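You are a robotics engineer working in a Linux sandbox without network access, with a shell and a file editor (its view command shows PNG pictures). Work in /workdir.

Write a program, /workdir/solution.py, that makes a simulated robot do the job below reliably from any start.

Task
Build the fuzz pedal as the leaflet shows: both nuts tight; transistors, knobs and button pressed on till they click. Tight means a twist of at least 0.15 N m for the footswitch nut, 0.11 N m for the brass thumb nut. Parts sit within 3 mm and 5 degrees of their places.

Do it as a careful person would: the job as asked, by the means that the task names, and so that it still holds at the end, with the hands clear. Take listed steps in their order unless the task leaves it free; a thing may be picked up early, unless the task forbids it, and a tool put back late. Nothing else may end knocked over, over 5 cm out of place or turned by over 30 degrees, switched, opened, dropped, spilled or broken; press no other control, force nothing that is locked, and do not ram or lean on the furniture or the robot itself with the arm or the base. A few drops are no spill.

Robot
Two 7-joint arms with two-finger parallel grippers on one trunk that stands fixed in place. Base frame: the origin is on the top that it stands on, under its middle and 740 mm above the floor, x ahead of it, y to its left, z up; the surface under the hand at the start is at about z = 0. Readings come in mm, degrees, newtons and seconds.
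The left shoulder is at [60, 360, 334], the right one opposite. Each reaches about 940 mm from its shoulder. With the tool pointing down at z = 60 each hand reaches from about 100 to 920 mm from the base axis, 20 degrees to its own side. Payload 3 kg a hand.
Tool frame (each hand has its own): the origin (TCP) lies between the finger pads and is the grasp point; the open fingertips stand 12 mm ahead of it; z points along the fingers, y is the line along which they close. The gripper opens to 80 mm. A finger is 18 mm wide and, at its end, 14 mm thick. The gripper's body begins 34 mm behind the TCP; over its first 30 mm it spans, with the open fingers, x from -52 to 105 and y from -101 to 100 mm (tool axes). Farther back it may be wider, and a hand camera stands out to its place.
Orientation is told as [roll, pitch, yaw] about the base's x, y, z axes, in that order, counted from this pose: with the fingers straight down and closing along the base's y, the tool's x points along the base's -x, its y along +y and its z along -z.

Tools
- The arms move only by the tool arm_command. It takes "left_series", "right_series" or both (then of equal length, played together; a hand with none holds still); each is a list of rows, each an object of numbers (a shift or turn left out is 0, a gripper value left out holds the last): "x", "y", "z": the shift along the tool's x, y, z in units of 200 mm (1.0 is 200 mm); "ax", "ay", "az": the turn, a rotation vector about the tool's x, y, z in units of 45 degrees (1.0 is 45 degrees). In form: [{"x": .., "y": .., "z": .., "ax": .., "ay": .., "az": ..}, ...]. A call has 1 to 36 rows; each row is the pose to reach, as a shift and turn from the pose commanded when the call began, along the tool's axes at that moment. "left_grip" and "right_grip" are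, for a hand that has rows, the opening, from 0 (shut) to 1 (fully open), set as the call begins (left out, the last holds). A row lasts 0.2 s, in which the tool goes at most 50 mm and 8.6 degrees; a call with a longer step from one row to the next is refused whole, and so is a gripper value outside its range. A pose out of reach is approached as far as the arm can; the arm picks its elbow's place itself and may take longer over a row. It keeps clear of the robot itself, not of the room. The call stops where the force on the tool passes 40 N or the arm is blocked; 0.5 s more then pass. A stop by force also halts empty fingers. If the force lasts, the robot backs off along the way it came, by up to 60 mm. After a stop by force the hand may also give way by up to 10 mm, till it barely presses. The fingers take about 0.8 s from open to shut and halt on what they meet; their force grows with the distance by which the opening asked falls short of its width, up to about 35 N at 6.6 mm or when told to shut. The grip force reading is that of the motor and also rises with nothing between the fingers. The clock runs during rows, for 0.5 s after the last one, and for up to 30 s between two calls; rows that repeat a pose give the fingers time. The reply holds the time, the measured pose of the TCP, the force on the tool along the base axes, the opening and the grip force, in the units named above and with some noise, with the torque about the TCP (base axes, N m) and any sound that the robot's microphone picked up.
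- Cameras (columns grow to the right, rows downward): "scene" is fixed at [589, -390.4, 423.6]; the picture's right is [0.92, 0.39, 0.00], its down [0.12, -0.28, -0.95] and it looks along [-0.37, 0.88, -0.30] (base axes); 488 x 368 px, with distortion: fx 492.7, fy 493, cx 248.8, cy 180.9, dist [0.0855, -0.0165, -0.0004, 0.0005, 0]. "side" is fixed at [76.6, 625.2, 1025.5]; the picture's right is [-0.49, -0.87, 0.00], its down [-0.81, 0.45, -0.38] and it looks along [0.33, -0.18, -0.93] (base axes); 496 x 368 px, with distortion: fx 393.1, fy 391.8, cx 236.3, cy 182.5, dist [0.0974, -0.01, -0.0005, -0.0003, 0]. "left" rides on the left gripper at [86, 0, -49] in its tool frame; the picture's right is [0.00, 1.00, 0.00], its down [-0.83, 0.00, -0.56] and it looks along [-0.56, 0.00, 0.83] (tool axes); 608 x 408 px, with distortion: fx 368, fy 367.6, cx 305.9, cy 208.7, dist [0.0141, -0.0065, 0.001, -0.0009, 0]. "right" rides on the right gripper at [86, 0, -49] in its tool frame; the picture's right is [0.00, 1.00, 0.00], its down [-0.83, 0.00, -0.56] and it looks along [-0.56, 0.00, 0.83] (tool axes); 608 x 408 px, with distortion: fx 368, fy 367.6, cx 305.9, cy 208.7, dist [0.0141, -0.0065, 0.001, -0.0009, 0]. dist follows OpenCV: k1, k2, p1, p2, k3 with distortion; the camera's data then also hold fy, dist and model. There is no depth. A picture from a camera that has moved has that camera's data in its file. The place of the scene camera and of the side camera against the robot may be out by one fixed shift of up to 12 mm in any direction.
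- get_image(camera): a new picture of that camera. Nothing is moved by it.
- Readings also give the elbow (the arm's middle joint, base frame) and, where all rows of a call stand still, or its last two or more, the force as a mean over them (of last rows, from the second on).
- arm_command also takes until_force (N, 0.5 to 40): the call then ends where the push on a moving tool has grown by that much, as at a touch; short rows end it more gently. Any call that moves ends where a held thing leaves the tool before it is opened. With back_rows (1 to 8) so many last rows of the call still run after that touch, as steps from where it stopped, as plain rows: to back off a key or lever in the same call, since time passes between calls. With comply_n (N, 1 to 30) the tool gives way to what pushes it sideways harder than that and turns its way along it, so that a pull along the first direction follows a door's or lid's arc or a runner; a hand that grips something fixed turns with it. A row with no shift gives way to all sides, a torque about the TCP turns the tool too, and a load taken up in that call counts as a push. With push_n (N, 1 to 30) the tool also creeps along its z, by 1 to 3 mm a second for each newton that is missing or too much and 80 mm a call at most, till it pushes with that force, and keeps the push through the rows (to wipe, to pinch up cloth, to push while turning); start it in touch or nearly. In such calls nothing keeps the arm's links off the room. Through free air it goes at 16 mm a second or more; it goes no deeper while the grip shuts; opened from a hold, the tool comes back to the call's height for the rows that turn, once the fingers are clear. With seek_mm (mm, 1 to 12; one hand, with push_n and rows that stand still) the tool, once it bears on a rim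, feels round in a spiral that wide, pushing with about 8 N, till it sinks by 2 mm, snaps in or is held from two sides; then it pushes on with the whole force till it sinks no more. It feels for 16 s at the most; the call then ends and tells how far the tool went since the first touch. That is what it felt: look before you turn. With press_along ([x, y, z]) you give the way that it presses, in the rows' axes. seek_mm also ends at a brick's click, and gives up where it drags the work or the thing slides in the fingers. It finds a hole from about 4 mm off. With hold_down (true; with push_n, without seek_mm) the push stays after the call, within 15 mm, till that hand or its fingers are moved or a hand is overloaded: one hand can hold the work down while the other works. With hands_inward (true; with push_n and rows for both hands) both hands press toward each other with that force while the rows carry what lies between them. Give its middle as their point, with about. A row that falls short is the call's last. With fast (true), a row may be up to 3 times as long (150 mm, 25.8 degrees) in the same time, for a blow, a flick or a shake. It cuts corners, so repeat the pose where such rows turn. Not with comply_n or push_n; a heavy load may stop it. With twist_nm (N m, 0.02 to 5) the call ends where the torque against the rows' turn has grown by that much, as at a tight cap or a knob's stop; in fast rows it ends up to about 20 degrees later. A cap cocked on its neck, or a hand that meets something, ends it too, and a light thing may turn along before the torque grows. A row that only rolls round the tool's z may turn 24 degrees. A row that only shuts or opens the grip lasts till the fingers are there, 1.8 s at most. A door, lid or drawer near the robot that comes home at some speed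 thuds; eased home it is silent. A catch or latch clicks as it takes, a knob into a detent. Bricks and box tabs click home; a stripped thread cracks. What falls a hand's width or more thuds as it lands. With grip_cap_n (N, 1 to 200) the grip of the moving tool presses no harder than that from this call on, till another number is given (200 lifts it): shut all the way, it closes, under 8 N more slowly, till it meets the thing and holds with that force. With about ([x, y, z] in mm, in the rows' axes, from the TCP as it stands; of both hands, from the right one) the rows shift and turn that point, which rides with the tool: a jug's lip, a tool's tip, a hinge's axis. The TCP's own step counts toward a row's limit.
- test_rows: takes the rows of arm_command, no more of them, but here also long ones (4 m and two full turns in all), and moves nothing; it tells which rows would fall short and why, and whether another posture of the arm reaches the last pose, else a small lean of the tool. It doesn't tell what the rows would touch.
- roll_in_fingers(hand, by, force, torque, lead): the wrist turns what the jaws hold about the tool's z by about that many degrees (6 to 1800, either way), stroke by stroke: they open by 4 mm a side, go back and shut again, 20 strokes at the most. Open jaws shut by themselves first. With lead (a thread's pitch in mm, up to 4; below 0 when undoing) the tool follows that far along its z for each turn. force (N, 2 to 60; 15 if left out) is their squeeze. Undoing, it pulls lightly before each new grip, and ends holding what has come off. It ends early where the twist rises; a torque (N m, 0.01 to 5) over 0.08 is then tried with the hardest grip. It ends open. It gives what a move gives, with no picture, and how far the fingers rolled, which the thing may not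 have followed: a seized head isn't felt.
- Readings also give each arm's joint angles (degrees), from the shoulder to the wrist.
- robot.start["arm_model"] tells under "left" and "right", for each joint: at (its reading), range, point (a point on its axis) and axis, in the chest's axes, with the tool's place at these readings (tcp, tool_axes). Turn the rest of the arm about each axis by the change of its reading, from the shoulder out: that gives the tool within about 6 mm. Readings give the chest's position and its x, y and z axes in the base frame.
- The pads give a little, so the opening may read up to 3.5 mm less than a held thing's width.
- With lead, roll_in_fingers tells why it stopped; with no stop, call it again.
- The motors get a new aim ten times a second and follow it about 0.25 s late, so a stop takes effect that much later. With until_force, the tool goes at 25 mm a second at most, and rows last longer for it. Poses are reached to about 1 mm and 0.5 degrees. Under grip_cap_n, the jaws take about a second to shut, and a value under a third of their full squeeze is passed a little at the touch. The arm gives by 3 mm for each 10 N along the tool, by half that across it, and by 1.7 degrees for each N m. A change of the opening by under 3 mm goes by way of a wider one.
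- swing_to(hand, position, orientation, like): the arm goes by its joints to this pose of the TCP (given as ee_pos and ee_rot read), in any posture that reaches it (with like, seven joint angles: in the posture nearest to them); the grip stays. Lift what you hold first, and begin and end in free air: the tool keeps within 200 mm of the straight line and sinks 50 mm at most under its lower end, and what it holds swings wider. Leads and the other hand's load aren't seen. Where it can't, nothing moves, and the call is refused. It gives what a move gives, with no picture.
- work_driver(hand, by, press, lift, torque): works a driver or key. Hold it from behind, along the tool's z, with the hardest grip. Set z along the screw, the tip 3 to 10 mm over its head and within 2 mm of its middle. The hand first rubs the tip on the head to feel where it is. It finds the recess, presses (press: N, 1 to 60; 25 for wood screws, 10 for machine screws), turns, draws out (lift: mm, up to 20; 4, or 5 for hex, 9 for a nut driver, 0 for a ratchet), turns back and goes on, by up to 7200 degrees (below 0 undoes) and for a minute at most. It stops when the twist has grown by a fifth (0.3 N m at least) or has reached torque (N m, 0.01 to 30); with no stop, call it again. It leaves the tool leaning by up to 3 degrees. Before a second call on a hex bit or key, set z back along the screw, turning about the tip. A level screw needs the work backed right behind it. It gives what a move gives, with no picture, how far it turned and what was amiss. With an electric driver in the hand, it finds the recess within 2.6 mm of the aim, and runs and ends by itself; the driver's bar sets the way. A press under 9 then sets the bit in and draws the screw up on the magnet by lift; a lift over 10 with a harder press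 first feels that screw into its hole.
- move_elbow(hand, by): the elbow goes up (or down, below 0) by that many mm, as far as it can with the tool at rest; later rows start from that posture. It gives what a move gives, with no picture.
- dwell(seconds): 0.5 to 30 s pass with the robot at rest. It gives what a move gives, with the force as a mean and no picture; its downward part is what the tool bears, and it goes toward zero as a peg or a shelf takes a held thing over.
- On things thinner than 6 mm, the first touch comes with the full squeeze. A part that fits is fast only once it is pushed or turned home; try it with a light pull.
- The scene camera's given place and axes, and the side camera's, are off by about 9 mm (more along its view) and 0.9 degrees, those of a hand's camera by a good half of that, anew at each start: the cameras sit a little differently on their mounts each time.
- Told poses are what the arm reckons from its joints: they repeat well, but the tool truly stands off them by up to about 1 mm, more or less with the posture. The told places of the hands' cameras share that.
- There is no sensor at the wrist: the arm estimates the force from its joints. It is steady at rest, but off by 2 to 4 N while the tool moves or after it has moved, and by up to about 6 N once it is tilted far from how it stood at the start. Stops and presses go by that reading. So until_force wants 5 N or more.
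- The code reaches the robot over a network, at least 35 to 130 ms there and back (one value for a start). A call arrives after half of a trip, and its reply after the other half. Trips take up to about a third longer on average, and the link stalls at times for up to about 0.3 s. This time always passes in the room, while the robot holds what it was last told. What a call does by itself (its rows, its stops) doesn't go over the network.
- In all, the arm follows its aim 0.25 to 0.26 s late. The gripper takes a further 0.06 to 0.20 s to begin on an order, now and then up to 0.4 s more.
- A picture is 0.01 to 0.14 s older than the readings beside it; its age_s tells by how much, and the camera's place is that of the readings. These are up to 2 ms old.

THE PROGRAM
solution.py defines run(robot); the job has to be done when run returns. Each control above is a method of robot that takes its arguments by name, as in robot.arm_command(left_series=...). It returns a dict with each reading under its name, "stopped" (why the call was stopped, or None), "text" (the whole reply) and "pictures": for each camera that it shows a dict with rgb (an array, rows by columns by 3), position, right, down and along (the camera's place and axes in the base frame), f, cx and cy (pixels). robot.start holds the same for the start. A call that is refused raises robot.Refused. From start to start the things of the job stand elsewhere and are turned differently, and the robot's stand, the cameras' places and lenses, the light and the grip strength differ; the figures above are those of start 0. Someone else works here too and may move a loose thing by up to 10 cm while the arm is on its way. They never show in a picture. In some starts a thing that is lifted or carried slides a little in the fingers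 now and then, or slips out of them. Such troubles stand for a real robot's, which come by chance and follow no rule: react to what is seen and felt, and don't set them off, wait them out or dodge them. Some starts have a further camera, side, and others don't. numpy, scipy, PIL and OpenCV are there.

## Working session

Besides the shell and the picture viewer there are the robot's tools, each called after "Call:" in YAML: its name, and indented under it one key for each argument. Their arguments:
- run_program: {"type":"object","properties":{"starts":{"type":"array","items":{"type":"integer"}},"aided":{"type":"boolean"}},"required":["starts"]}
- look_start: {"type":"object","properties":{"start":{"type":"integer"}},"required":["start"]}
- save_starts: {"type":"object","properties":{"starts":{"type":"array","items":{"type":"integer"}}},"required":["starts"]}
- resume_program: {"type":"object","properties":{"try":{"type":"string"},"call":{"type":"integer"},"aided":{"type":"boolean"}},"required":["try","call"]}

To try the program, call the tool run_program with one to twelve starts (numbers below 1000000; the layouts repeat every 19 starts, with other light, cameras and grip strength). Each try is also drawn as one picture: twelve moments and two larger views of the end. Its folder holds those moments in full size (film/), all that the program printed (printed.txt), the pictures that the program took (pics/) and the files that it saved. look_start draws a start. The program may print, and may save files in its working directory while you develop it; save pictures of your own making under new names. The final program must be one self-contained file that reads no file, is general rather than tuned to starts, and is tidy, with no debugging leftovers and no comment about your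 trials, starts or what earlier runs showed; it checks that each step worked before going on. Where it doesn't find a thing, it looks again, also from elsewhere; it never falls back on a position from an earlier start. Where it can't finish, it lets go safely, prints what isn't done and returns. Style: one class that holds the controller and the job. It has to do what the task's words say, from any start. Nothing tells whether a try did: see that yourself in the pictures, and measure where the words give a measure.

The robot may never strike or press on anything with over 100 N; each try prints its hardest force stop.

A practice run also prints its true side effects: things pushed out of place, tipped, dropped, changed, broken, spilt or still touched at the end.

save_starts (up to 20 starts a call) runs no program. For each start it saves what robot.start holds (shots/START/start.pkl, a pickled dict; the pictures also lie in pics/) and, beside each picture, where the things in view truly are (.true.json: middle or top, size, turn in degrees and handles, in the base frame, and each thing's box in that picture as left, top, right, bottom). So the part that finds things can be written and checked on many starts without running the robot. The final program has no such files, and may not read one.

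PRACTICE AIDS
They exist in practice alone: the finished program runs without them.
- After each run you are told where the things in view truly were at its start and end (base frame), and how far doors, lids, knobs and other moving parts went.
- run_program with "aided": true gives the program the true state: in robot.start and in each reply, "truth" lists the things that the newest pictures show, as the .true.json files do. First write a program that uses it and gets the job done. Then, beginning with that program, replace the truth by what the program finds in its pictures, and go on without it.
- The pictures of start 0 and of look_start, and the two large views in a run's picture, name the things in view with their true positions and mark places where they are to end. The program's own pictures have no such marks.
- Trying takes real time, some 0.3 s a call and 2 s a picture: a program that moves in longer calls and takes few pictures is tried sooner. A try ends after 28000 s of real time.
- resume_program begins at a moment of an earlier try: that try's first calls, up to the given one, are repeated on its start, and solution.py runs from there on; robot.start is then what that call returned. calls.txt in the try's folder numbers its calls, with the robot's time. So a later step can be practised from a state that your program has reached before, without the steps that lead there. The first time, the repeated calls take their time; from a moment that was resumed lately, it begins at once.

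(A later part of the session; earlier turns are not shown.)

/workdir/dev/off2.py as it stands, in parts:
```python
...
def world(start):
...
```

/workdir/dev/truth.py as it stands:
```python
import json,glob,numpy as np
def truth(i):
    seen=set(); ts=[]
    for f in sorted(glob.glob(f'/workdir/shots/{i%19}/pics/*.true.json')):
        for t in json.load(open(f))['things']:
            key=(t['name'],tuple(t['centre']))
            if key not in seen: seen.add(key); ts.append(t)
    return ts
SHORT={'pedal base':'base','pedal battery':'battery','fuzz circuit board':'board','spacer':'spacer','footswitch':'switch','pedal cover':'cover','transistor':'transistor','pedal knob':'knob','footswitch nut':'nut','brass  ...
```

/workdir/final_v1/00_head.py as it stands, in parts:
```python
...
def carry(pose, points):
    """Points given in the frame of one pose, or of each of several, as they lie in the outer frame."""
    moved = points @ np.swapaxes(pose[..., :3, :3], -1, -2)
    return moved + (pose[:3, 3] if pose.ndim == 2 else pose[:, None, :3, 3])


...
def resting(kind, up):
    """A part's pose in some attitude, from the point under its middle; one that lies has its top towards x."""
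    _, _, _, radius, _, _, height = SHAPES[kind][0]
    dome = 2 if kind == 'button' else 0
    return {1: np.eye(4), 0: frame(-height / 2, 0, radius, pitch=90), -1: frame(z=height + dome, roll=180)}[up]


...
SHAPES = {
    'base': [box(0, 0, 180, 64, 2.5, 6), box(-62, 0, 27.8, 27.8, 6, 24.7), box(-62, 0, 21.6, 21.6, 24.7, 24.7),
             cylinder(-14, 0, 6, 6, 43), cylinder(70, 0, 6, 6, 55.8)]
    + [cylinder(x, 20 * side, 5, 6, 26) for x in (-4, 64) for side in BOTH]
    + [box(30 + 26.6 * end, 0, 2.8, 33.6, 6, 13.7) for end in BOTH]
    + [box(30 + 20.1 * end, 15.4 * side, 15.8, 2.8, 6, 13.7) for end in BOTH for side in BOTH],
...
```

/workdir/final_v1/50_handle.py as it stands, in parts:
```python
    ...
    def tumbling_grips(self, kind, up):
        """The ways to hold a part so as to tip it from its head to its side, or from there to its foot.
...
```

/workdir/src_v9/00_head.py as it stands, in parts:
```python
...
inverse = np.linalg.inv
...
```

```bash
cd /workdir; cat > dev/ends.py <<'E'
import sys,cv2,numpy as np,glob
run=sys.argv[1]; T=[]
for s in sys.argv[2:]:
    f=glob.glob(f'/workdir/runs/{run}_start{s}/film.png')[0]; im=cv2.imread(f)[600:,:640]; cv2.putText(im,s,(4,20),0,.7,(0,255,255),2); T.append(im)
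while len(T)%2: T.append(T[0]*0)
cv2.imwrite('/workdir/pics/s.png',np.vstack([np.hstack(T[r:r+2]) for r in range(0,len(T),2)]))
E
python3 dev/ends.py 074 213 214 215 217; cat runs/074_start214/printed.txt
```

```text
Fitted the battery.
Fitted the board.
Setback: the transistor slipped out of the fingers.
Fitted the transistor.
Setback: the transistor did not click.
Setback: the transistor did not click.
Setback: the fingers did not close on the transistor.
Setback: the transistor did not click.
Setback: the transistor did not click.
Setback: the fingers did not close on the transistor.
Setback: the transistor did not click.
Setback: the transistor did not click.
Fitted the transistor.
Fitted the spacer.
Fitted the spacer.
Fitted the footswitch.
Fitted the cover.
Setback: the thumb nut slipped out of the fingers.
Setback: the thumb nut slipped out of the fingers.
Fitted the thumb nut.
Fitted the footswitch nut.
Fitted the knob.
Fitted the knob.
Fitted the button.
```

View /workdir/pics/s.png

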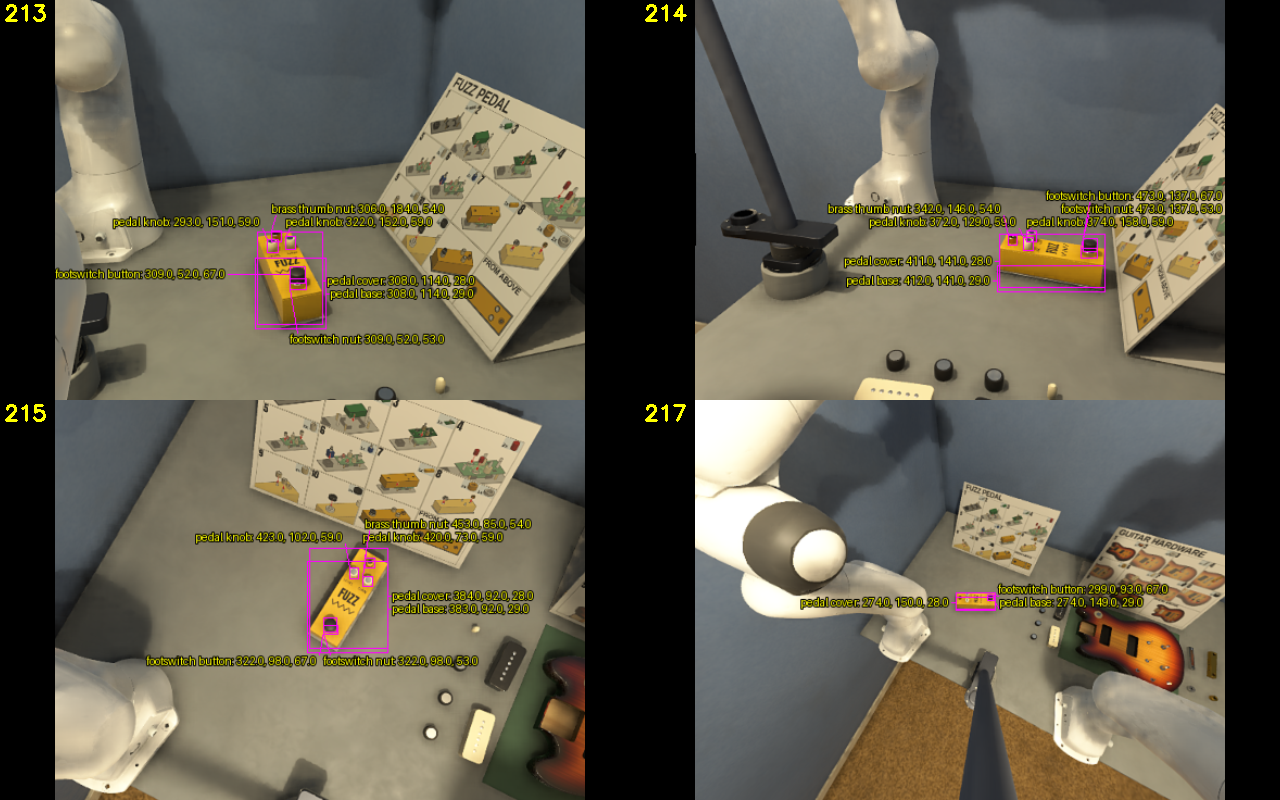

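```bash
cd /workdir; ls runs/074_start217/pics/*.png | tail -4; ls runs/074_start214/pics/*.png | sed 's/.*\///; s/.png//' | tr '\n' ' '; echo; grep -n "" runs/074_start214/calls.txt | sed -n 100,330p | awk '{printf "%s %s %s;", $1,$2,substr($4,1,3)}' | sed 's/[0-9]*://g'
```

```text
runs/074_start217/pics/947_left.png
runs/074_start217/pics/950_left.png
runs/074_start217/pics/954_left.png
runs/074_start217/pics/956_left.png
000_left 000_right 000_scene 000_side 008_left 010_left 013_left 015_left 017_left 020_left 022_left 025_left 027_left 030_left 032_left 036_right 038_right 041_right 043_right 046_right 048_right 050_right 053_right 055_right 057_right 060_right 063_right 067_left 069_left 072_left 074_left 077_left 079_left 082_left 084_left 087_left 089_left 092_left 097_left 099_left 1002_right 1006_right 1010_right 1014_right 1018_right 1022_right 1027_right 1031_right 1035_right 1039_right 1043_right 1047_right 1051_right 1055_right 1059_right 1063_right 1067_right 1071_right 1075_right 1079_right 1084_right 1088_right 108_left 1092_right 1096_right 1100_right 1104_right 1108_right 1112_right 1116_right 1120_right 1124_right 1128_right 1132_right 1137_right 1141_right 1145_right 1149_right 114_right 1153_right 1157_right 1161_right 1165_right 1169_right 116_right 1173_right 1177_right 1187_right 1189_right 1193_right 1196_right 1198_right 119_right 1207_left 1209_left 1212_left 1215_left 1217_left 1225_right 1227_right 1230_right 1233_right 1235_right 124_right 126_right 133_right 135_right 137_right 140_right 146_right 148_right 151_left 153_left 156_left 159_left 162_left 164_left 173_right 175_right 178_right 182_right 184_right 199_right 201_right 211_right 213_right 216_right 227_left 229_left 237_left 239_left 241_left 246_right 248_right 251_right 255_right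 257_right 271_right 273_right 276_right 280_right 282_right 302_right 304_right 311_right 313_right 315_right 320_left 322_left 324_left 327_left 330_left 332_left 346_left 348_left 351_left 355_left 357_left 373_left 376_left 379_left 388_left 390_left 393_left 407_right 409_right 412_right 424_right 426_right 429_right 432_right 434_right 442_right 444_right 447_right 451_right 453_right 459_right 461_right 463_right 466_right 470_right 472_right 479_right 481_right 483_right 486_right 489_right 491_right 498_right 500_right 502_right 505_right 509_right 511_right 521_right 525_right 527_right 530_right 540_right 542_right 545_right 556_right 558_right 561_right 565_right 567_right 569_right 571_right 574_left 577_left 579_left 582_left 593_right 595_right 598_right 602_right 604_right 606_right 608_right 611_right 613_right 616_right 620_right 622_right 665_right 669_right 673_right 677_right 681_right 685_right 689_right 694_right 698_right 702_right 706_right 710_right 714_right 718_right 722_right 727_right 731_right 735_right 739_right 743_right 747_right 751_right 755_right 759_right 764_right 768_right 772_right 776_right 780_right 784_right 788_right 792_right 796_right 800_right 805_right 809_right 813_right 817_right 821_right 825_right 829_right 833_right 837_right 841_right 846_right 850_right 854_right 858_right 868_right 870_right 873_right 877_right 879_right 949_right 953_right 957_right 961_right 965_right 969_right 974_right 978_right 982_right 986_right 990_right 994_right 998_right 
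100 199.4 get;101 201.4 arm;102 206.4 swi;103 207.3 swi;104 207.4 get;105 209.6 arm;106 209.7 get;107 211.1 arm;108 214.9 arm;109 216.0 arm;110 217.2 arm;111 218.1 arm;112 218.2 get;113 219.7 swi;114 219.8 get;115 221.2 arm;116 221.3 get;117 222.7 arm;118 223.7 arm;119 223.8 get;120 225.1 arm;121 227.3 swi;122 228.3 swi;123 230.6 swi;124 230.7 get;125 232.5 swi;126 232.6 get;127 234.9 swi;128 237.8 swi;129 237.9 get;130 241.9 swi;131 242.0 get;132 243.3 arm;133 243.4 get;134 244.9 arm;135 245.9 arm;136 246.0 get;137 247.2 arm;138 249.8 swi;139 249.9 get;140 251.5 arm;141 251.6 get;142 252.7 arm;143 254.4 arm;144 255.6 arm;145 256.9 arm;146 260.2 swi;147 262.1 swi;148 264.7 swi;149 264.8 get;150 266.4 arm;151 266.5 get;152 267.9 arm;153 269.1 arm;154 269.2 get;155 271.2 arm;156 272.8 swi;157 272.9 get;158 274.3 arm;159 274.4 get;160 275.5 arm;161 276.3 arm;162 278.2 arm;163 279.4 arm;164 281.0 arm;165 282.2 arm;166 283.2 arm;167 284.2 arm;168 286.7 arm;169 288.6 arm;170 290.2 arm;171 291.4 arm;172 294.5 swi;173 294.6 get;174 296.1 arm;175 296.1 get;176 297.2 arm;177 298.0 arm;178 299.0 arm;179 301.4 arm;180 302.9 arm;181 304.7 arm;182 305.9 arm;183 310.0 swi;184 310.1 get;185 311.4 arm;186 311.5 get;187 312.9 arm;188 313.9 arm;189 314.0 get;190 315.3 arm;191 318.8 swi;192 320.0 arm;193 322.6 arm;194 323.8 arm;195 325.0 arm;196 327.5 swi;197 330.1 swi;198 333.1 swi;199 333.2 get;200 334.9 arm;201 335.0 get;202 336.8 arm;203 337.9 arm;204 339.1 arm;205 340.1 arm;206 341.5 arm;207 343.6 swi;208 343.7 get;209 345.5 swi;210 345.6 get;211 347.9 swi;212 348.0 get;213 352.0 swi;214 354.7 swi;215 356.6 swi;216 356.7 get;217 358.3 arm;218 358.4 get;219 359.9 arm;220 361.1 arm;221 361.2 get;222 362.4 arm;223 363.6 swi;224 368.1 swi;225 368.2 get;226 369.9 arm;227 370.0 get;228 371.0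 arm;229 372.6 arm;230 373.7 arm;231 375.4 arm;232 376.7 arm;233 377.8 arm;234 378.8 arm;235 381.5 arm;236 382.7 arm;237 384.1 arm;238 385.5 arm;239 386.6 swi;240 386.7 get;241 388.3 arm;242 388.4 get;243 389.8 arm;244 391.1 arm;245 391.2 get;246 393.2 arm;247 398.3 swi;248 398.4 get;249 399.8 arm;250 399.9 get;251 401.0 arm;252 402.4 arm;253 404.1 arm;254 404.9 arm;255 405.7 arm;256 406.5 arm;257 408.0 arm;258 409.6 arm;259 410.6 arm;260 412.1 arm;261 413.3 arm;262 414.3 arm;263 415.3 arm;264 418.0 arm;265 419.4 arm;266 421.1 arm;267 422.3 arm;268 424.5 swi;269 424.6 get;270 425.9 arm;271 426.1 get;272 427.5 arm;273 428.5 arm;274 429.5 arm;275 430.7 arm;276 431.7 arm;277 434.0 swi;278 434.1 get;279 436.1 swi;280 436.2 get;281 439.4 swi;282 439.5 get;283 441.6 swi;284 443.3 swi;285 446.4 swi;286 446.5 get;287 450.8 swi;288 450.9 get;289 453.1 arm;290 453.2 get;291 454.6 arm;292 455.8 arm;293 455.9 get;294 457.2 arm;295 462.5 swi;296 462.6 get;297 464.2 arm;298 464.4 get;299 465.4 arm;300 467.2 arm;301 468.5 arm;302 469.6 arm;303 470.8 arm;304 471.8 arm;305 472.8 arm;306 475.1 arm;307 476.8 arm;308 478.6 arm;309 479.9 arm;310 485.0 swi;311 485.1 get;312 486.6 arm;313 486.7 get;314 488.1 arm;315 489.2 arm;316 489.3 get;317 490.5 arm;318 491.8 swi;319 491.9 get;320 494.5 arm;321 494.6 get;322 495.7 arm;323 497.0 arm;324 498.3 arm;325 499.1 arm;326 500.7 arm;327 502.1 arm;328 503.3 arm;329 504.6 arm;330 505.6 arm;
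```

```bash
cd /workdir; cat > dev/sheet.py <<'E'
import sys,cv2,numpy as np,glob
run=sys.argv[1]; T=[]
for n in sys.argv[2:]:
    r=run
    if ':' in n: r,n=n.split(':')
    f=glob.glob(f'/workdir/runs/{r}*/pics/{int(n):03d}_*.png')[0]; im=cv2.resize(cv2.imread(f),(380,255),interpolation=cv2.INTER_AREA); cv2.putText(im,f.split('/')[-1],(4,16),0,.5,(0,255,255),1); T.append(im)
while len(T)%4: T.append(T[0]*0)
cv2.imwrite('/workdir/pics/s.png',np.vstack([np.hstack(T[r:r+4]) for r in range(0,len(T),4)]))
E
python3 dev/sheet.py 074_start214 137 153 178 184 201 213 248 257 273 304 313 332 348 357 376 390 409 426 434 074_start217:956
```

```text
(no output)
```

View /workdir/pics/s.png

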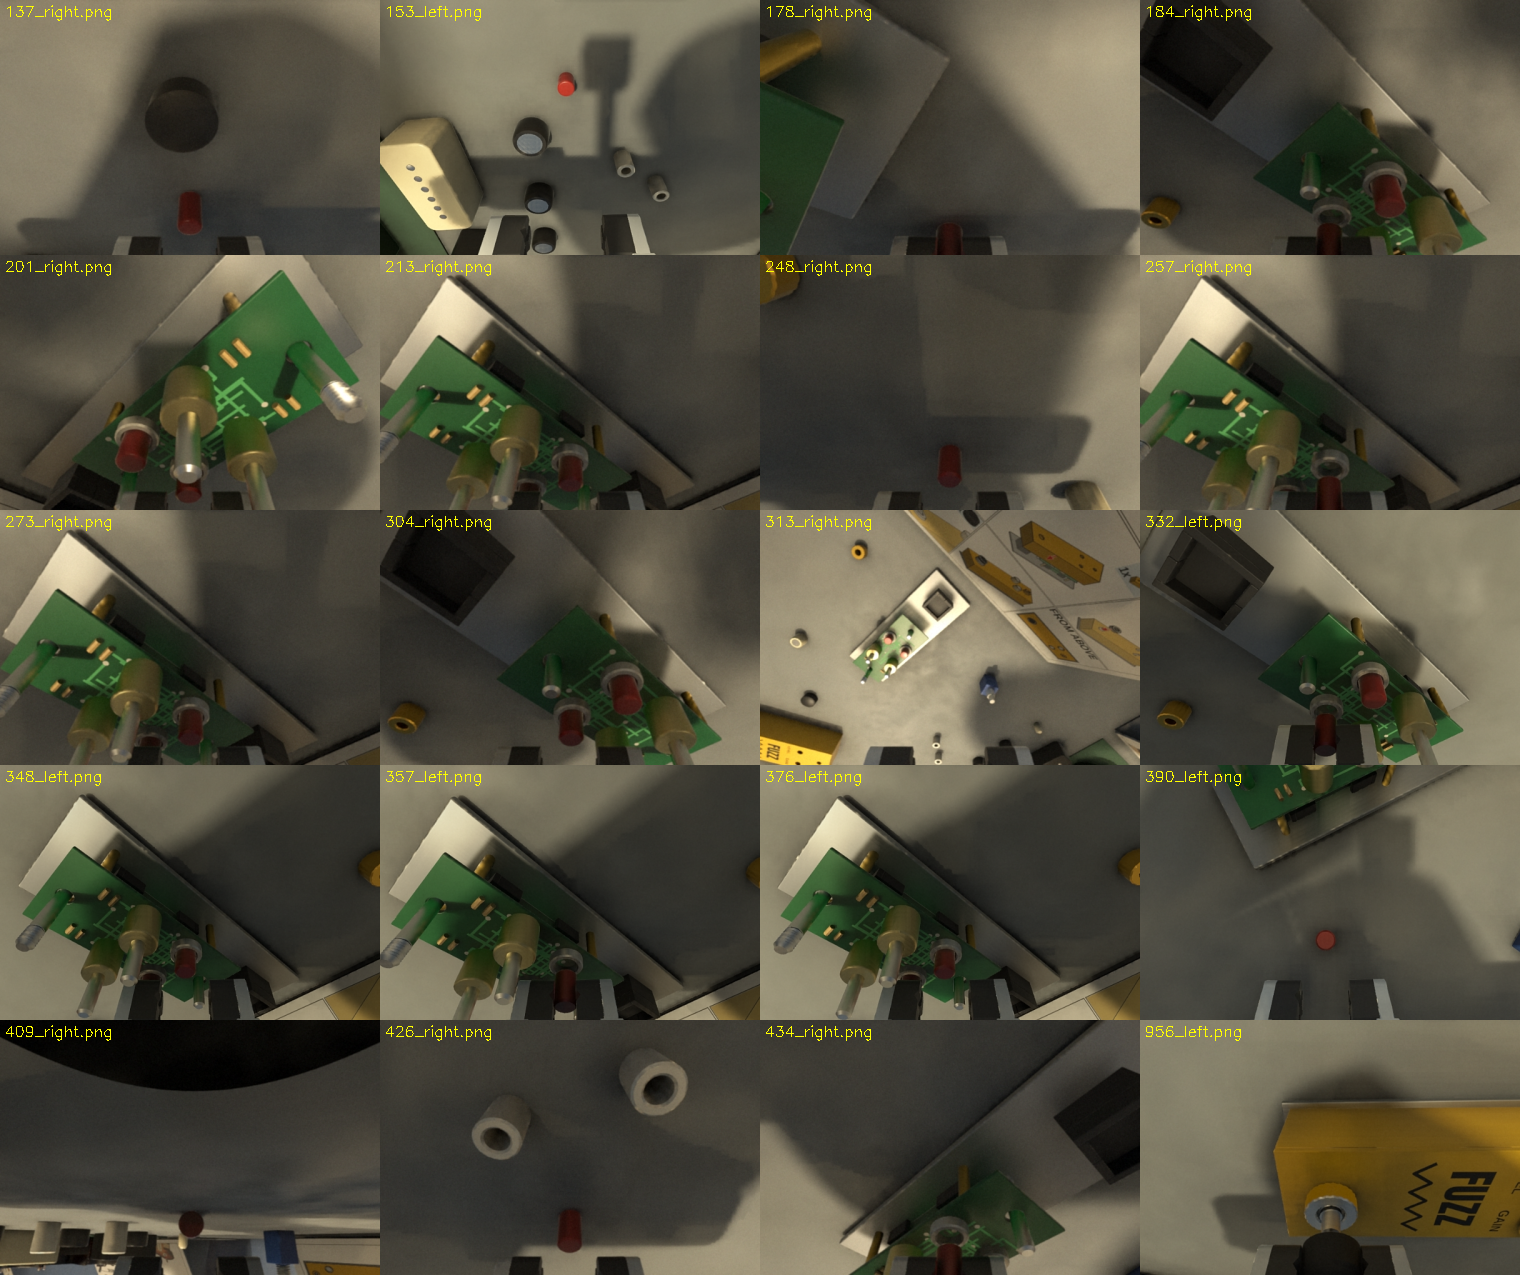

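```bash
cd /workdir; python3 dev/sheet.py 074_start214 216 227 229 237 239 241 302 304; cat runs/074_start214/pics/229_left.json; cat runs/074_start214/pics/304_right.json
```

```text
{"position": [373.1, 273.0, 130.6], "right": [-0.704, 0.7102, -0.0007], "down": [0.6974, 0.6913, -0.1889], "along": [-0.1336, -0.1335, -0.982], "f": 368.0, "cx": 305.9, "cy": 208.7, "fy": 367.6, "dist": [0.0141, -0.0065, 0.001, -0.0009, 0], "model": "radial", "age_s": 0.044}{"position": [461.6, 92.5, 111.9], "right": [-0.7361, -0.6769, 0.0043], "down": [-0.5598, 0.6123, 0.5582], "along": [-0.3805, 0.4084, -0.8297], "f": 368.0, "cx": 305.9, "cy": 208.7, "fy": 367.6, "dist": [0.0141, -0.0065, 0.001, -0.0009, 0], "model": "radial", "age_s": 0.019}
```

View /workdir/pics/s.png

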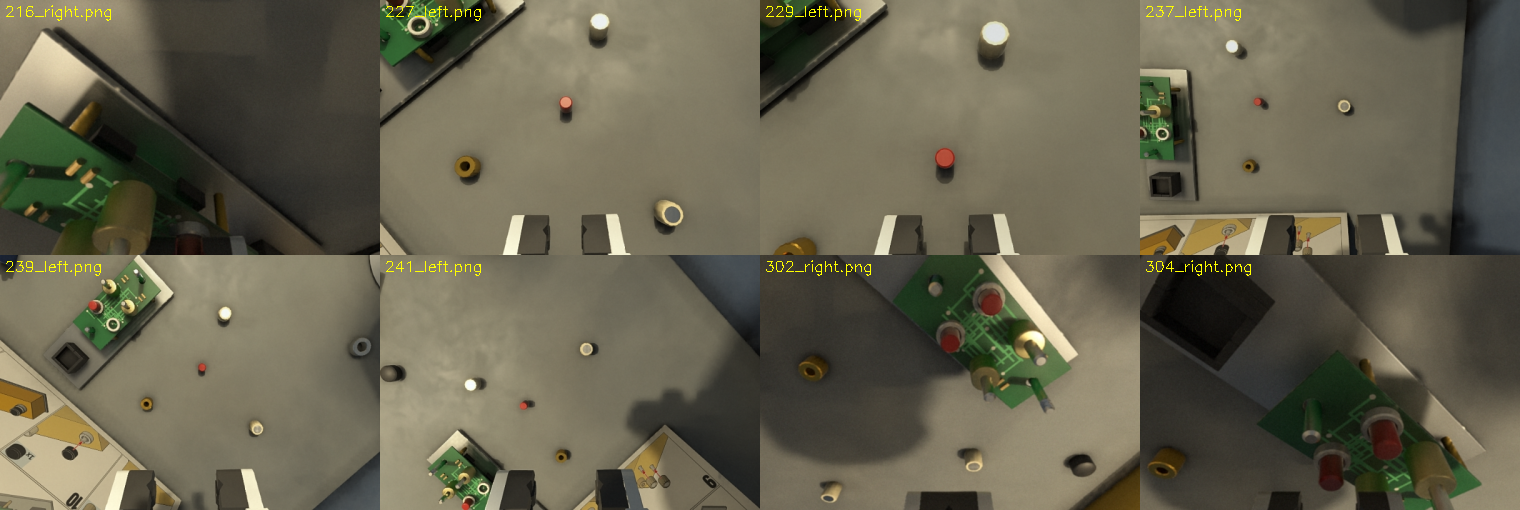

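```bash
cd /workdir; cp solution.py /workdir/solution_final_v1.py; cat > solution.py <<'E'
def run(robot):
    s=robot.start
    print({k:s[k] for k in s if k.startswith('left_') }, s['stopped'])
    for t in s.get('truth',[]):
        if 'transistor' in t['name']: print(t)
    r=robot.get_image(camera='left')
    for t in r.get('truth',[]):
        if 'transistor' in t['name']: print(t)
    r=robot.arm_command(left_series=[{}],left_grip=0); print(r['text'][:900])
    r=robot.arm_command(left_series=[{},{},{}]); print(r['left_finger_gap'],r['left_grip_force'])
    r=robot.get_image(camera='left')
    for t in r.get('truth',[]):
        if 'transistor' in t['name']: print(t)
E
```

```text
(no output)
```

Call:
resume_program:
  try: "074_start214"
  call: 202
  aided: true

```text
start 214: the program ran to its end; ended at 339 s after 4 calls; force stops 1, the hardest at 40 N; side effects: none; picture: runs/075_start214/film.png
truly, at the start (base frame, mm): pedal base middle [412.0, 138.0, 29.0], turned 88.0 degrees; pedal battery middle [348.0, -1.0, 9.0], turned 138.0 degrees; fuzz circuit board middle [272.0, 291.0, 18.0], turned -84.0 degrees; spacer middle [261.0, -67.0, 9.0], turned 73.0 degrees; spacer middle [289.0, -36.0, 9.0], turned 76.0 degrees; footswitch middle [436.0, -5.0, 25.0], turned -68.0 degrees; pedal cover middle [118.0, 158.0, 22.0], turned -158.0 degrees; transistor middle [196.0, -110.0, 8.0], turned -47.0 degrees; pedal knob middle [372.0, 377.0, 8.0], turned -75.0 degrees; transistor middle [253.0, 186.0, 8.0], turned -79.0 degrees; pedal knob middle [296.0, 237.0, 8.0], turned -95.0 degrees; footswitch nut middle [199.0, 395.0, 5.0], turned 165.0 degrees; brass thumb nut middle [452.0, 246.0, 6.0], turned -81.0 degrees; footswitch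 button middle [210.0, 172.0, 6.0], turned 40.0 degrees; pedal leaflet middle [620.0, 170.0, 133.0], turned -90.0 degrees; switch tip middle [436.0, -135.0, 9.0], turned -90.0 degrees
truly, at the end (base frame, mm): pedal base middle [412.0, 139.0, 29.0], turned 88.0 degrees; pedal battery middle [381.0, 140.0, 15.0], turned 88.0 degrees; fuzz circuit board middle [384.0, 139.0, 44.0], turned 87.0 degrees; spacer middle [261.0, -67.0, 9.0], turned 73.0 degrees; spacer middle [289.0, -36.0, 9.0], turned 76.0 degrees; footswitch middle [436.0, -5.0, 25.0], turned -68.0 degrees; pedal cover middle [118.0, 158.0, 22.0], turned -158.0 degrees; transistor middle [401.0, 125.0, 36.0], turned -80.0 degrees; pedal knob middle [372.0, 377.0, 8.0], turned -75.0 degrees; transistor middle [364.0, 265.0, 8.0], turned 84.0 degrees; pedal knob middle [296.0, 237.0, 8.0], turned -95.0 degrees; footswitch nut middle [199.0, 395.0, 5.0], turned 165.0 degrees; brass thumb nut middle [452.0, 246.0, 6.0], turned -81.0 degrees; footswitch button middle [210.0, 172.0, 6.0], turned 40.0 degrees; pedal leaflet middle [620.0, 170.0, 133.0], turned -90.0 degrees; control knob middle [366.0, -135.0, 8.0], turned -90.0 degrees
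{'left_ee_pos': [377.7, 279.0, 15.7], 'left_ee_rot': [0.0, 45.1, 45.3], 'left_force': [2.7, 0.8, 0.6], 'left_wrist_torque': [0.13, 0.34, 0.09], 'left_finger_gap': 19.8, 'left_grip_force': 0.1, 'left_joint angles': [-1.6, 25.5, 2.8, 143.3, 38.7, 52.5, 11.2], 'left_elbow': [269.8, 361.9, 584.2]} None
{'name': 'transistor', 'centre': [401.0, 125.0, 36.0], 'size': [10.0, 10.0, 15.0], 'yaw': -80.0, 'tilt': 0, 'foot_top_z': [28.0, 43.0]}
{'name': 'transistor', 'centre': [365.0, 266.0, 8.0], 'size': [10.0, 10.0, 15.0], 'yaw': 87.0, 'tilt': 180, 'foot_top_z': [0.0, 15.0]}
{'name': 'transistor', 'centre': [401.0, 125.0, 36.0], 'size': [10.0, 10.0, 15.0], 'yaw': -80.0, 'tilt': 0, 'foot_top_z': [28.0, 43.0]}
{'name': 'transistor', 'centre': [365.0, 266.0, 8.0], 'size': [10.0, 10.0, 15.0], 'yaw': 87.0, 'tilt': 180, 'foot_top_z': [0.0, 15.0]}
t: 338.0
left_ee_pos: [377.9, 279.1, 15.7]
left_ee_rot: [0.0, 45.0, 45.3]
left_force: [2.7, 0.6, 0.4]
left_mean force: [2.68, 0.73, 0.45]
left_wrist_torque: [0.1, 0.33, 0.09]
left_finger_gap: 0.0
left_grip_force: 27.2
left_joint angles: [-1.7, 25.5, 2.8, 143.3, 38.7, 52.5, 11.2]
left_elbow: [269.8, 361.9, 584.2]
right_ee_pos: [462.2, -359.5, 650.3]
right_ee_rot: [-0.1, -15.1, 0.1]
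right_force: [-0.7, -2.3, 1.1]
right_mean force: [-0.84, -2.29, 1.08]
right_wrist_torque: [0.12, -0.11, 0.07]
right_finger_gap: 13.7
right_grip_force: 0.0
right_joint angles: [0.0, -30.0, 0.1, 105.1, -0.1, 89.8, 0.0]
right_elbow: [-27.0, -360.0, 649.1]
left joints allow a turn about the tool's z of: [290.0, -110.0]
chest position: [-0.2, -0.1, 333.9]
chest axes: [[1.0, 0.0, 0.0], [0.0, 1.0, 0.0], [0.0, 0.0, 1.0]]
stops so far: 1, the hardest at 40 N
0.0 27.1
{'name': 'transistor', 'centre': [401.0, 125.0, 36.0], 'size': [10.0, 10.0, 15.0], 'yaw': -80.0, 'tilt': 0, 'foot_top_z': [28.0, 43.0]}
{'name': 'transistor', 'centre': [364.0, 265.0, 8.0], 'size': [10.0, 10.0, 15.0], 'yaw': 84.0, 'tilt': 180, 'foot_top_z': [0.0, 15.0]}
```

```bash
cd /workdir; cat final/*.py > solution.py; cat > dev/t61.py <<'E'
exec(open('/workdir/dev/off2.py').read())
b=world(214)
for kind in ('transistor','spacer','knob','button','thumb nut','footswitch nut','footswitch'):
  h=SHAPES[kind][0][6]
  for up in (-1,0):
    for g in b.tumbling_grips(kind,up):
        tool=resting(kind,up)@g.pose
        c=carry(inverse(g.pose),np.array([0,0,h/2])); c2=carry(inverse(g.tumbled.pose),np.array([0,0,h/2]))
        print(kind,up,'tcp',tool[:3,3],'z',tool[:3,2],'centre in tool',c,c2)
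E
python3 dev/t61.py
```

```text
transistor -1 tcp [10.5   0.   16.05] z [-0.71 -0.   -0.71] centre in tool [ 1.13 -0.   13.72] [ 3.25  0.   11.59]
transistor -1 tcp [-10.34   0.    16.18] z [ 0.56 -0.   -0.83] centre in tool [-3.52 -0.   13.27] [-5.2  -0.   10.78]
transistor 0 tcp [ 3.79 -0.   16.18] z [-0.56  0.   -0.83] centre in tool [ 3.25 -0.   11.59] [ 1.13  0.   13.72]
transistor 0 tcp [ 3.95  0.   16.05] z [-0.71  0.   -0.71] centre in tool [-5.2   0.   10.78] [-3.52  0.   13.27]
spacer -1 tcp [ 8.92  0.   16.05] z [-0.71 -0.   -0.71] centre in tool [ 0.76 -0.   11.86] [2.88 0.   9.74]
spacer -1 tcp [-8.76  0.   16.18] z [ 0.56 -0.   -0.83] centre in tool [-2.8  -0.   11.52] [-4.48 -0.    9.03]
spacer 0 tcp [ 3.06 -0.   16.18] z [-0.56  0.   -0.83] centre in tool [2.88 0.   9.74] [ 0.76  0.   11.86]
spacer 0 tcp [ 3.22  0.   16.05] z [-0.71  0.   -0.71] centre in tool [-4.48  0.    9.03] [-2.8   0.   11.52]
knob -1 tcp [ 6.7   0.   16.05] z [-0.71 -0.   -0.71] centre in tool [-1.49 -0.   10.96] [0.64 0.   8.84]
knob -1 tcp [-6.54  0.   16.18] z [ 0.56 -0.   -0.83] centre in tool [-0.43 -0.   11.06] [-2.1  -0.    8.57]
knob 0 tcp [ 4.41 -0.   16.18] z [-0.56  0.   -0.83] centre in tool [ 0.64 -0.    8.84] [-1.49  0.   10.96]
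knob 0 tcp [ 4.57  0.   16.05] z [-0.71  0.   -0.71] centre in tool [-2.1   0.    8.57] [-0.43  0.   11.06]
button -1 tcp [ 3.71  0.   16.05] z [-0.71 -0.   -0.71] centre in tool [-3.77 -0.    9.02] [-1.41  0.    7.2 ]
button -1 tcp [-3.55  0.   16.18] z [ 0.56 -0.   -0.83] centre in tool [ 2.19 -0.    9.6 ] [ 0.21 -0.    7.36]
button 0 tcp [ 7.19 -0.   16.18] z [-0.56  0.   -0.83] centre in tool [-3.07 -0.    8.32] [-5.19  0.   10.44]
button 0 tcp [ 7.35  0.   16.05] z [-0.71  0.   -0.71] centre in tool [1.63 0.   8.77] [ 3.31  0.   11.26]
thumb nut -1 tcp [ 6.97  0.   16.05] z [-0.71 -0.   -0.71] centre in tool [-2.88 -0.   12.74] [-0.76  0.   10.62]
thumb nut -1 tcp [-6.81  0.   16.18] z [ 0.56 -0.   -0.83] centre in tool [ 0.6  -0.   13.08] [-1.07 -0.   10.59]
thumb nut 0 tcp [ 6.57 -0.   16.18] z [-0.56  0.   -0.83] centre in tool [-0.76 -0.   10.62] [-2.88  0.   12.74]
thumb nut 0 tcp [ 6.73  0.   16.05] z [-0.71  0.   -0.71] centre in tool [-1.07  0.   10.59] [ 0.6   0.   13.08]
footswitch nut -1 tcp [ 2.95  0.   16.05] z [-0.71 -0.   -0.71] centre in tool [-6.29 -0.   10.46] [-4.17  0.    8.34]
footswitch nut -1 tcp [-2.79  0.   16.18] z [ 0.56 -0.   -0.83] centre in tool [ 4.39 -0.   11.49] [ 2.71 -0.    9.  ]
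footswitch nut 0 tcp [ 8.12 -0.   16.18] z [-0.56  0.   -0.83] centre in tool [-4.17 -0.    8.34] [-6.29  0.   10.46]
footswitch nut 0 tcp [ 8.28  0.   16.05] z [-0.71  0.   -0.71] centre in tool [2.71 0.   9.  ] [ 4.39  0.   11.49]
footswitch -1 tcp [ 6.59  0.   16.05] z [-0.71 -0.   -0.71] centre in tool [ 2.86 -0.    6.46] [4.98 0.   4.34]
footswitch -1 tcp [-6.43  0.   16.18] z [ 0.56 -0.   -0.83] centre in tool [-3.83 -0.    5.82] [-5.51 -0.    3.33]
footswitch 0 tcp [-1.7   0.   16.18] z [-0.56  0.   -0.83] centre in tool [ 4.98 -0.    4.34] [2.86 0.   6.46]
footswitch 0 tcp [-1.54  0.   16.05] z [-0.71  0.   -0.71] centre in tool [-5.51  0.    3.33] [-3.83  0.    5.82]
```

```bash
cd /workdir; cat final/30_see*.py
```

```text
    # ---------------------------------------------------------------- seeing

    @staticmethod
    def camera_pose(picture):
        pose = frame(*picture['position'])
        pose[:3, :3] = Rotation.from_matrix(np.c_[picture['right'], picture['down'], picture['along']]).as_matrix()
        return pose

    @staticmethod
    def make_view(arm, picture):
        """A picture together with the tool's pose and with the screens, fingers and load, that stand in it."""
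        rgb = cv2.GaussianBlur(np.asarray(picture['rgb'], np.float32), (0, 0), 0.6)
        fingers = [box(0, side * (arm.gap / 2 + 8), 20, 17, -40, 13) for side in BOTH]
        screens = [(fingers, np.eye(4))] + ([(SHAPES[arm.load.kind], arm.load.grip)] if arm.load else [])
        return SimpleNamespace(
            arm=arm, tool=arm.pose, rgb=rgb, screens=screens, load=arm.load, lines=None, tints=None,
            focal=np.array([picture['f'], picture.get('fy', picture['f'])]),
            centre=np.array([picture['cx'], picture['cy']]), bend=picture.get('dist', np.zeros(5)))

    def look(self, arm):
        return self.make_view(arm, self.robot.get_image(camera=arm.name)['pictures'][arm.name])

    def blank(self, arm):
        """A view that serves only to work out what the camera would see from some tool pose."""
        return self.make_view(arm, self.robot.start['pictures'][arm.name])

    @staticmethod
    def camera(view):
        return view.tool @ view.arm.camera

    def project(self, view, points, into=None):
        """The pixels of points given in the base frame, or in a frame whose pose in the camera's is `into`."""
        local = carry(inverse(self.camera(view)) if into is None else into, points)
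        depth = np.maximum(local[..., 2], 1)
        x, y = local[..., 0] / depth, local[..., 1] / depth
        square = np.minimum(x * x + y * y, 2)
        k1, k2, p1, p2 = view.bend[:4]
        scale = 1 + square * (k1 + k2 * square) + 2 * (p2 * x + p1 * y)
        return np.stack([(x * scale + p2 * square) * view.focal[0] + view.centre[0],
                         (y * scale + p1 * square) * view.focal[1] + view.centre[1]], -1)

    @staticmethod
    def framed(view, pixels, border=5):
        down, across = (np.array(view.rgb.shape[:2]) - 1) / 2
        return (np.abs(pixels[..., 0] - across) < across - border) & (np.abs(pixels[..., 1] - down) < down - border)

    @staticmethod
    def stroke(start, end, step):
        """Points along a straight edge, each with its direction."""
        span = np.subtract(end, start)
        size = length(span)
        count = int(np.ceil(size / step / (1 + size / 80)))
        shares = (np.arange(count) + 0.5) / max(count, 1)
        return np.r_[start, span / max(size, 1e-6)] + np.r_[span, 0, 0, 0] * shares[:, None]

    def edges(self, solids, step):
        """Points on the edges of the solids, each with its direction."""
        key, found = (*solids, step), []
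        if key not in self.known_edges:
            for form, x, y, a, b, low, high in solids:
                if form == 'box':
                    ring = [(x - a, y - b), (x + a, y - b), (x + a, y + b), (x - a, y + b)]
                    for corner, before in zip(ring, ring[-1:] + ring):
                        found.append(self.stroke((*corner, low), (*corner, high), step))
                        found += [self.stroke((*corner, z), (*before, z), step) for z in {low, high}]
                else:
                    turn = np.linspace(0, 2 * np.pi, max(12, int(2 * np.pi * a / step)), endpoint=False)
                    c, s = np.cos(turn), np.sin(turn)
                    found += [np.c_[x + r * c, y + r * s, z + 0 * c, -s, c, 0 * c] for z, r in {(low, a), (high, b)}]
            self.known_edges[key] = np.vstack(found)
        return self.known_edges[key]

    def flanks(self, solids, eye, step):
        """Points on the sides of the cylinders as they are seen from the eye, each with its direction."""
        found = [np.zeros((0, 6))]
        for _, x, y, a, b, low, high in (each for each in solids if each[0] == 'cylinder'):
            toward = np.arctan2(eye[1] - y, eye[0] - x)
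            aside = np.arccos(a / max(a, np.hypot(eye[0] - x, eye[1] - y)))
            for angle in (toward - aside, toward + aside):
                c, s = np.cos(angle), np.sin(angle)
                found.append(self.stroke((x + a * c, y + a * s, low), (x + b * c, y + b * s, high), step))
        return np.vstack(found)

    @staticmethod
    def hidden(points, eye, solids, grow=-0.1):
        """Which points have one of the solids between them and the eye."""
        rays = eye - points
        rays[np.abs(rays) < 1e-9] = 1e-9
        covered = np.zeros(len(points), bool)
        for form, x, y, a, b, low, high in solids:
            if low == high:
                continue
            if form == 'cylinder':
                a = b = min(a, b)
            one = (np.array([x - a - grow, y - b - grow, low - 0.01]) - points) / rays
            two = (np.array([x + a + grow, y + b + grow, high + grow]) - points) / rays
            enter, leave = np.minimum(one, two), np.maximum(one, two)
            if form == 'cylinder':
                off = points[:, :2] - (x, y)
                square, mixed = (rays[:, :2] ** 2).sum(1), (off * rays[:, :2]).sum(1)
                root = np.sqrt(np.maximum(mixed ** 2 - square * ((off ** 2).sum(1) - (a + grow) ** 2), 0))
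                enter[:, :2], leave[:, :2] = ((-mixed - root) / square)[:, None], ((root - mixed) / square)[:, None]
            covered |= np.maximum(enter.max(1), 0) < np.minimum(leave.min(1), 1)
        return covered

    @staticmethod
    def round_off(points, directions, eye, radius=2.0):
        """The battery's edge points moved onto the outline of its rounded edges, and which ones lie on it."""
        half = np.abs(points).max(0) / (1, 1, 2)
        points = points - (0, 0, half[2])
        core = points.clip(radius - half, half - radius)
        normals = np.cross(directions, eye - core - (0, 0, half[2]))
        normals *= np.sign((normals * (points - core)).sum(1, keepdims=True)) / length(normals)[:, None]
        seen = (normals * (points - core) >= 0).all(1) & ((points == core).sum(1) == 1)
        return core + radius * normals + (0, 0, half[2]), seen

    def in_sight(self, view, points, thing=None):
        """Which points, of a thing or not, are in the picture and not behind the fingers or another thing."""
        eye, seen = self.camera(view)[:3, 3], self.framed(view, self.project(view, points))
        in_hand = view.screens[:1] if thing and thing is view.load else view.screens
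        screens = [(solids, view.tool @ pose) for solids, pose in in_hand]
        screens += [(SHAPES[other.kind], other.pose) for other in self.known(thing)
                    if len(points) and length(other.pose[:3, 3] - points).min() < 160]
        for solids, pose in screens:
            into = inverse(pose)
            seen &= ~self.hidden(carry(into, points), carry(into, eye), solids, 0.3)
        return seen

    def open_to(self, eye, spots):
        """Which spots on the table are not behind an arm's column, the mast or the leaflet."""
        shares = np.array([0.02, 0.06, 0.12, 0.2, 0.3, 0.45, 0.6, 0.8])
        rays = spots[:, None] + shares[:, None] * (eye - spots)[:, None]
        gaps = [length(rays[..., :2] - arm.shoulder[:2]) - 70 for arm in self.arms]
        return np.min(gaps + [self.room_gap(rays)], (0, 2)) > 0

    def outline(self, view, thing, pose=None, step=1.2):
        """The thing's edge points that show in the picture: in its own frame, as pixels, and their normals."""
        pose, solids = thing.pose if pose is None else pose, SHAPES[thing.kind]
        eye = (inverse(pose) @ self.camera(view))[:3, 3]
        points, directions = np.hsplit(np.vstack([self.edges(solids, step), self.flanks(solids, eye, step)]), 2)
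        if thing.kind == 'battery':
            points, seen = self.round_off(points, directions, eye)
        else:
            seen = ~self.hidden(points, eye, solids)
        seen &= self.in_sight(view, carry(pose, points), thing)
        pixels = self.project(view, carry(pose, points[seen]))
        along = self.project(view, carry(pose, points[seen] + 0.05 * directions[seen])) - pixels
        return points[seen], pixels, along[:, ::-1] * (-1, 1) / (length(along)[:, None] + 1e-9)

    @staticmethod
    def nearest_edges(view, pixels, normals, reach):
        """How far along its normal each pixel is from an edge in the picture, and how clear that edge is."""
        steps = np.arange(-reach - 1, reach + 1.01, 0.5)
        lines = pixels[:, None] + steps[:, None] * normals[:, None]
        colours = cv2.remap(view.rgb, lines.astype(np.float32), None, cv2.INTER_LINEAR)
        slope = length(colours[:, 2:] - colours[:, :-2])
        contrast = slope / (colours[:, 1:-1].mean(2) + 25)
        peaks = (slope[:, 1:-1] >= slope[:, :-2]) & (slope[:, 1:-1] > slope[:, 2:])
        merit = peaks * np.minimum(contrast[:, 1:-1], 0.3) * np.exp(-1.5 * (steps[2:-2] / reach) ** 2)
        rows, best = np.arange(len(pixels)), merit.argmax(1) + 1
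        before, peak, after = slope[rows, best - 1], slope[rows, best], slope[rows, best + 1]
        misses = steps[best + 1] + 0.25 * (before - after) / np.minimum(before - 2 * peak + after, -1e-6)
        return misses, np.clip((contrast[rows, best] - 0.03) / 0.1, 0, 1) * peaks.any(1)

    def misfit(self, view, thing, reach, guide=None):
        """For each edge point: how its pixel moves with the thing and with the camera, its miss, and its weight."""
        points, pixels, normals = self.outline(view, thing)
        if len(points) < 4:
            return None
        into = inverse(self.camera(view)) @ thing.pose
        local = carry(into, points)
        pull = np.c_[normals, -(normals * local[:, :2]).sum(1) / local[:, 2]] * view.focal[0] / local[:, 2:]
        own = pull @ into[:3, :3]
        if guide is None:
            misses, clear = self.nearest_edges(view, pixels, normals, reach)
        else:
            misses, clear = ((self.project(view, points, guide) - pixels) * normals).sum(1), np.ones(len(points))
        by_thing = np.c_[own, np.radians(np.cross(points, own))]
        by_camera = -np.c_[pull, np.radians(np.cross(local, pull))]
        return by_thing, by_camera, misses, clear

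    def fit(self, things, views, spread, camera_spread=FIXED, reaches=(4, 2.5, 1.5, 1.5), guides=None):
        """Shift the things, and the camera on its mount, till their edges lie on those of the pictures.

        The spreads say how far each may be off along and about its axes. Guides, poses of the things as the
        camera saw them, stand in for the pictures. Gives the share of edge points that were found, and their number.
        """
        arm = views[0].arm
        guides = guides or {(number, id(view)): None for number in range(len(things)) for view in views}
        stiffness = 2 / (np.r_[np.tile(spread, len(things)), camera_spread] + 1e-4) ** 2
        total = np.zeros(len(stiffness))
        for reach in reaches:
            blocks = []
            for number, thing in enumerate(things):
                for view in (view for view in views if (number, id(view)) in guides):
                    if found := self.misfit(view, thing, reach, guides[number, id(view)]):
                        rates = np.zeros((len(found[0]), len(total)))
                        rates[:, 6 * number:6 * number + 6], rates[:, -6:], misses, clear = found
                        blocks.append((rates, misses, clear))
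            if not blocks:
                return 0.0, 0
            rates, misses, clear = map(np.concatenate, zip(*blocks))
            change = np.zeros(len(total))
            for _ in range(8):
                weighted = rates.T * (clear / (1 + ((misses - rates @ change) / (reach / 3.5)) ** 2) ** 2)
                change = np.linalg.solve(weighted @ rates + np.diag(stiffness), weighted @ misses - stiffness * total)
            total += change
            for thing, own in zip(things, change.reshape(-1, 6)):
                thing.pose = thing.pose @ nudge(own)
            arm.camera = arm.camera @ nudge(change[-6:])
        return np.mean(np.minimum(2 * clear, 1) * (np.abs(misses - rates @ change) < 0.9)), len(misses)

    @staticmethod
    def sliding(thing, across, up, turn):
        """The spread, along and about its own axes, of a thing that can only slide and turn on the table."""
        vertical = np.abs(thing.pose[2, :3])
        return np.r_[across + (up - across) * vertical, turn * vertical]

    @staticmethod
    def line_maps(view):
        """For two tolerances and eight normals, how clearly (0 to 255) such an edge is near each pixel."""
        if view.lines is None:
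            level = cv2.blur(view.rgb.mean(2), (3, 3))[..., None] + 25
            across, down = (cv2.Sobel(view.rgb, -1, *order, scale=1 / 8) / level for order in ((1, 0), (0, 1)))
            maps = []
            for angle in np.arange(8) * np.pi / 8:
                c, s = float(np.cos(angle)), float(np.sin(angle))
                normal, along = (np.sqrt(cv2.transform(slope * slope, np.ones((1, 3))))
                                 for slope in (across * c + down * s, down * c - across * s))
                merit = np.clip((normal - 1.3 * along - 0.015) * 2550, 0, 255).astype(np.uint8)
                maps.append([cv2.GaussianBlur(cv2.dilate(merit, np.ones((size, size))), (0, 0), 0.5 * size)
                             for size in (3, 6)])
            view.lines = np.swapaxes(maps, 0, 1)
        return view.lines

    def match(self, view, thing, pose, shifts=np.zeros((1, 3)), tolerance=0):
        """How well the thing's edges fit the picture at each shift from the pose."""
        points, _, normals = self.outline(view, thing, pose, 2.5)
        if len(points) < 8:
            return np.zeros(len(shifts))
        keep = slice(None, None, len(points) // 120 + 1)
        pixels = self.project(view, carry(pose, points[keep]) + shifts[:, None])
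        turn = np.round(np.arctan2(normals[keep, 1], normals[keep, 0]) * 8 / np.pi).astype(int) % 8
        inside = self.framed(view, pixels, 1)
        columns, rows = np.moveaxis(np.round(pixels).astype(int) * inside[..., None], -1, 0)
        return (self.line_maps(view)[tolerance][turn, rows, columns] * inside).mean(1) / 255

    def search(self, view, thing, radius, turns=None, depths=(0,)):
        """Put the thing where it fits the picture best, among shifts within the radius, turns and depths."""
        if turns is None:
            turns = SEARCH_TURNS.get(thing.kind, (0,)) if attitude(thing.pose) else range(-15, 16, 5)
        camera = self.camera(view)
        pixel = length((camera - thing.pose)[:3, 3]) / view.focal[0]
        tolerance = int(radius > 25 * pixel)
        steps = np.arange(0, radius, (2 * tolerance + 1.5) * pixel)
        steps = np.r_[-steps[:0:-1], steps]
        shifts = np.stack(np.meshgrid(steps, steps, 0), -1).reshape(-1, 3)
        shifts = shifts[length(shifts) <= radius]
        poses = [frame(*camera[:3, 2] * depth) @ turned(thing.pose, thing.pose[:3, 3], turn)
                 for turn in turns for depth in depths]
        scores = np.array([self.match(view, thing, pose, shifts, tolerance) for pose in poses])
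        number, shift = np.unravel_index(scores.argmax(), scores.shape)
        thing.pose = frame(*shifts[shift]) @ poses[number]

    def colours(self, view, points):
        """The picture's colours at the points, and which of the points are in it."""
        flat = points.reshape(-1, 3)
        pixels = self.project(view, flat)
        inside = self.framed(view, pixels, 1) & (carry(inverse(self.camera(view)), flat)[:, 2] > 20)
        columns, rows = np.round(pixels * inside[:, None]).astype(int).T
        return view.rgb[rows, columns].reshape(points.shape), inside.reshape(points.shape[:-1])

    @staticmethod
    def tints(view):
        """For each colour, how surely (0 to 255) each pixel has it, judged against the grey of the table."""
        def ramp(values, low, high):
            return np.clip((values - low) / (high - low), 0, 1)

        if view.tints is None:
            rgb = view.rgb + 4
            small = cv2.resize(view.rgb, None, fx=0.25, fy=0.25, interpolation=cv2.INTER_AREA).astype(np.uint8)
            around = cv2.resize(cv2.medianBlur(small, 21), rgb.shape[1::-1]).astype(np.float32) + 4
            cast = np.median(rgb[::8, ::8] / rgb[::8, ::8].mean(2, keepdims=True), (0, 1))
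            red, green, blue = np.moveaxis(np.log(rgb / cast), -1, 0)
            ratio = np.log(rgb / around)
            level = ratio.mean(2)
            tints = {'red': ramp(red - green, 0.25, 0.5) * ramp(green - blue, 0.45, 0.25),
                     'yellow': ramp(green - blue, 0.3, 0.6) * ramp(red - green, -0.05, 0.08),
                     'green': ramp(green - red, 0.035, 0.11) * ramp(green - blue, 0, 0.1),
                     'blue': ramp(blue - red, 0.3, 0.6) * ramp(blue - green, 0.1, 0.25),
                     'dark': ramp(level, -0.15, -0.5), 'light': ramp(level, 0.05, 0.25),
                     'odd': ramp(np.abs(level) + 2 * np.ptp(ratio, axis=2), 0.1, 0.35)}
            tints['light'] *= 1 - tints['yellow']
            tints.update({'not ' + name: 1 - values for name, values in tints.items()})
            tints['plain'] = 1 - np.max([tints[name] for name in ('red', 'yellow', 'green', 'blue')], 0)
            view.tints = {name: (255 * values).astype(np.uint8) for name, values in tints.items()}
        return view.tints

    def tinted(self, view, colour, points):
        """How surely (0 to 1) the picture has a colour at each of the points."""
        pixels = self.project(view, points)
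        inside = self.framed(view, pixels, 1)
        columns, rows = np.moveaxis(np.round(pixels).astype(int) * inside[..., None], -1, 0)
        return np.where(inside, self.tints(view)[colour][rows, columns] / 255, 0.5)
```

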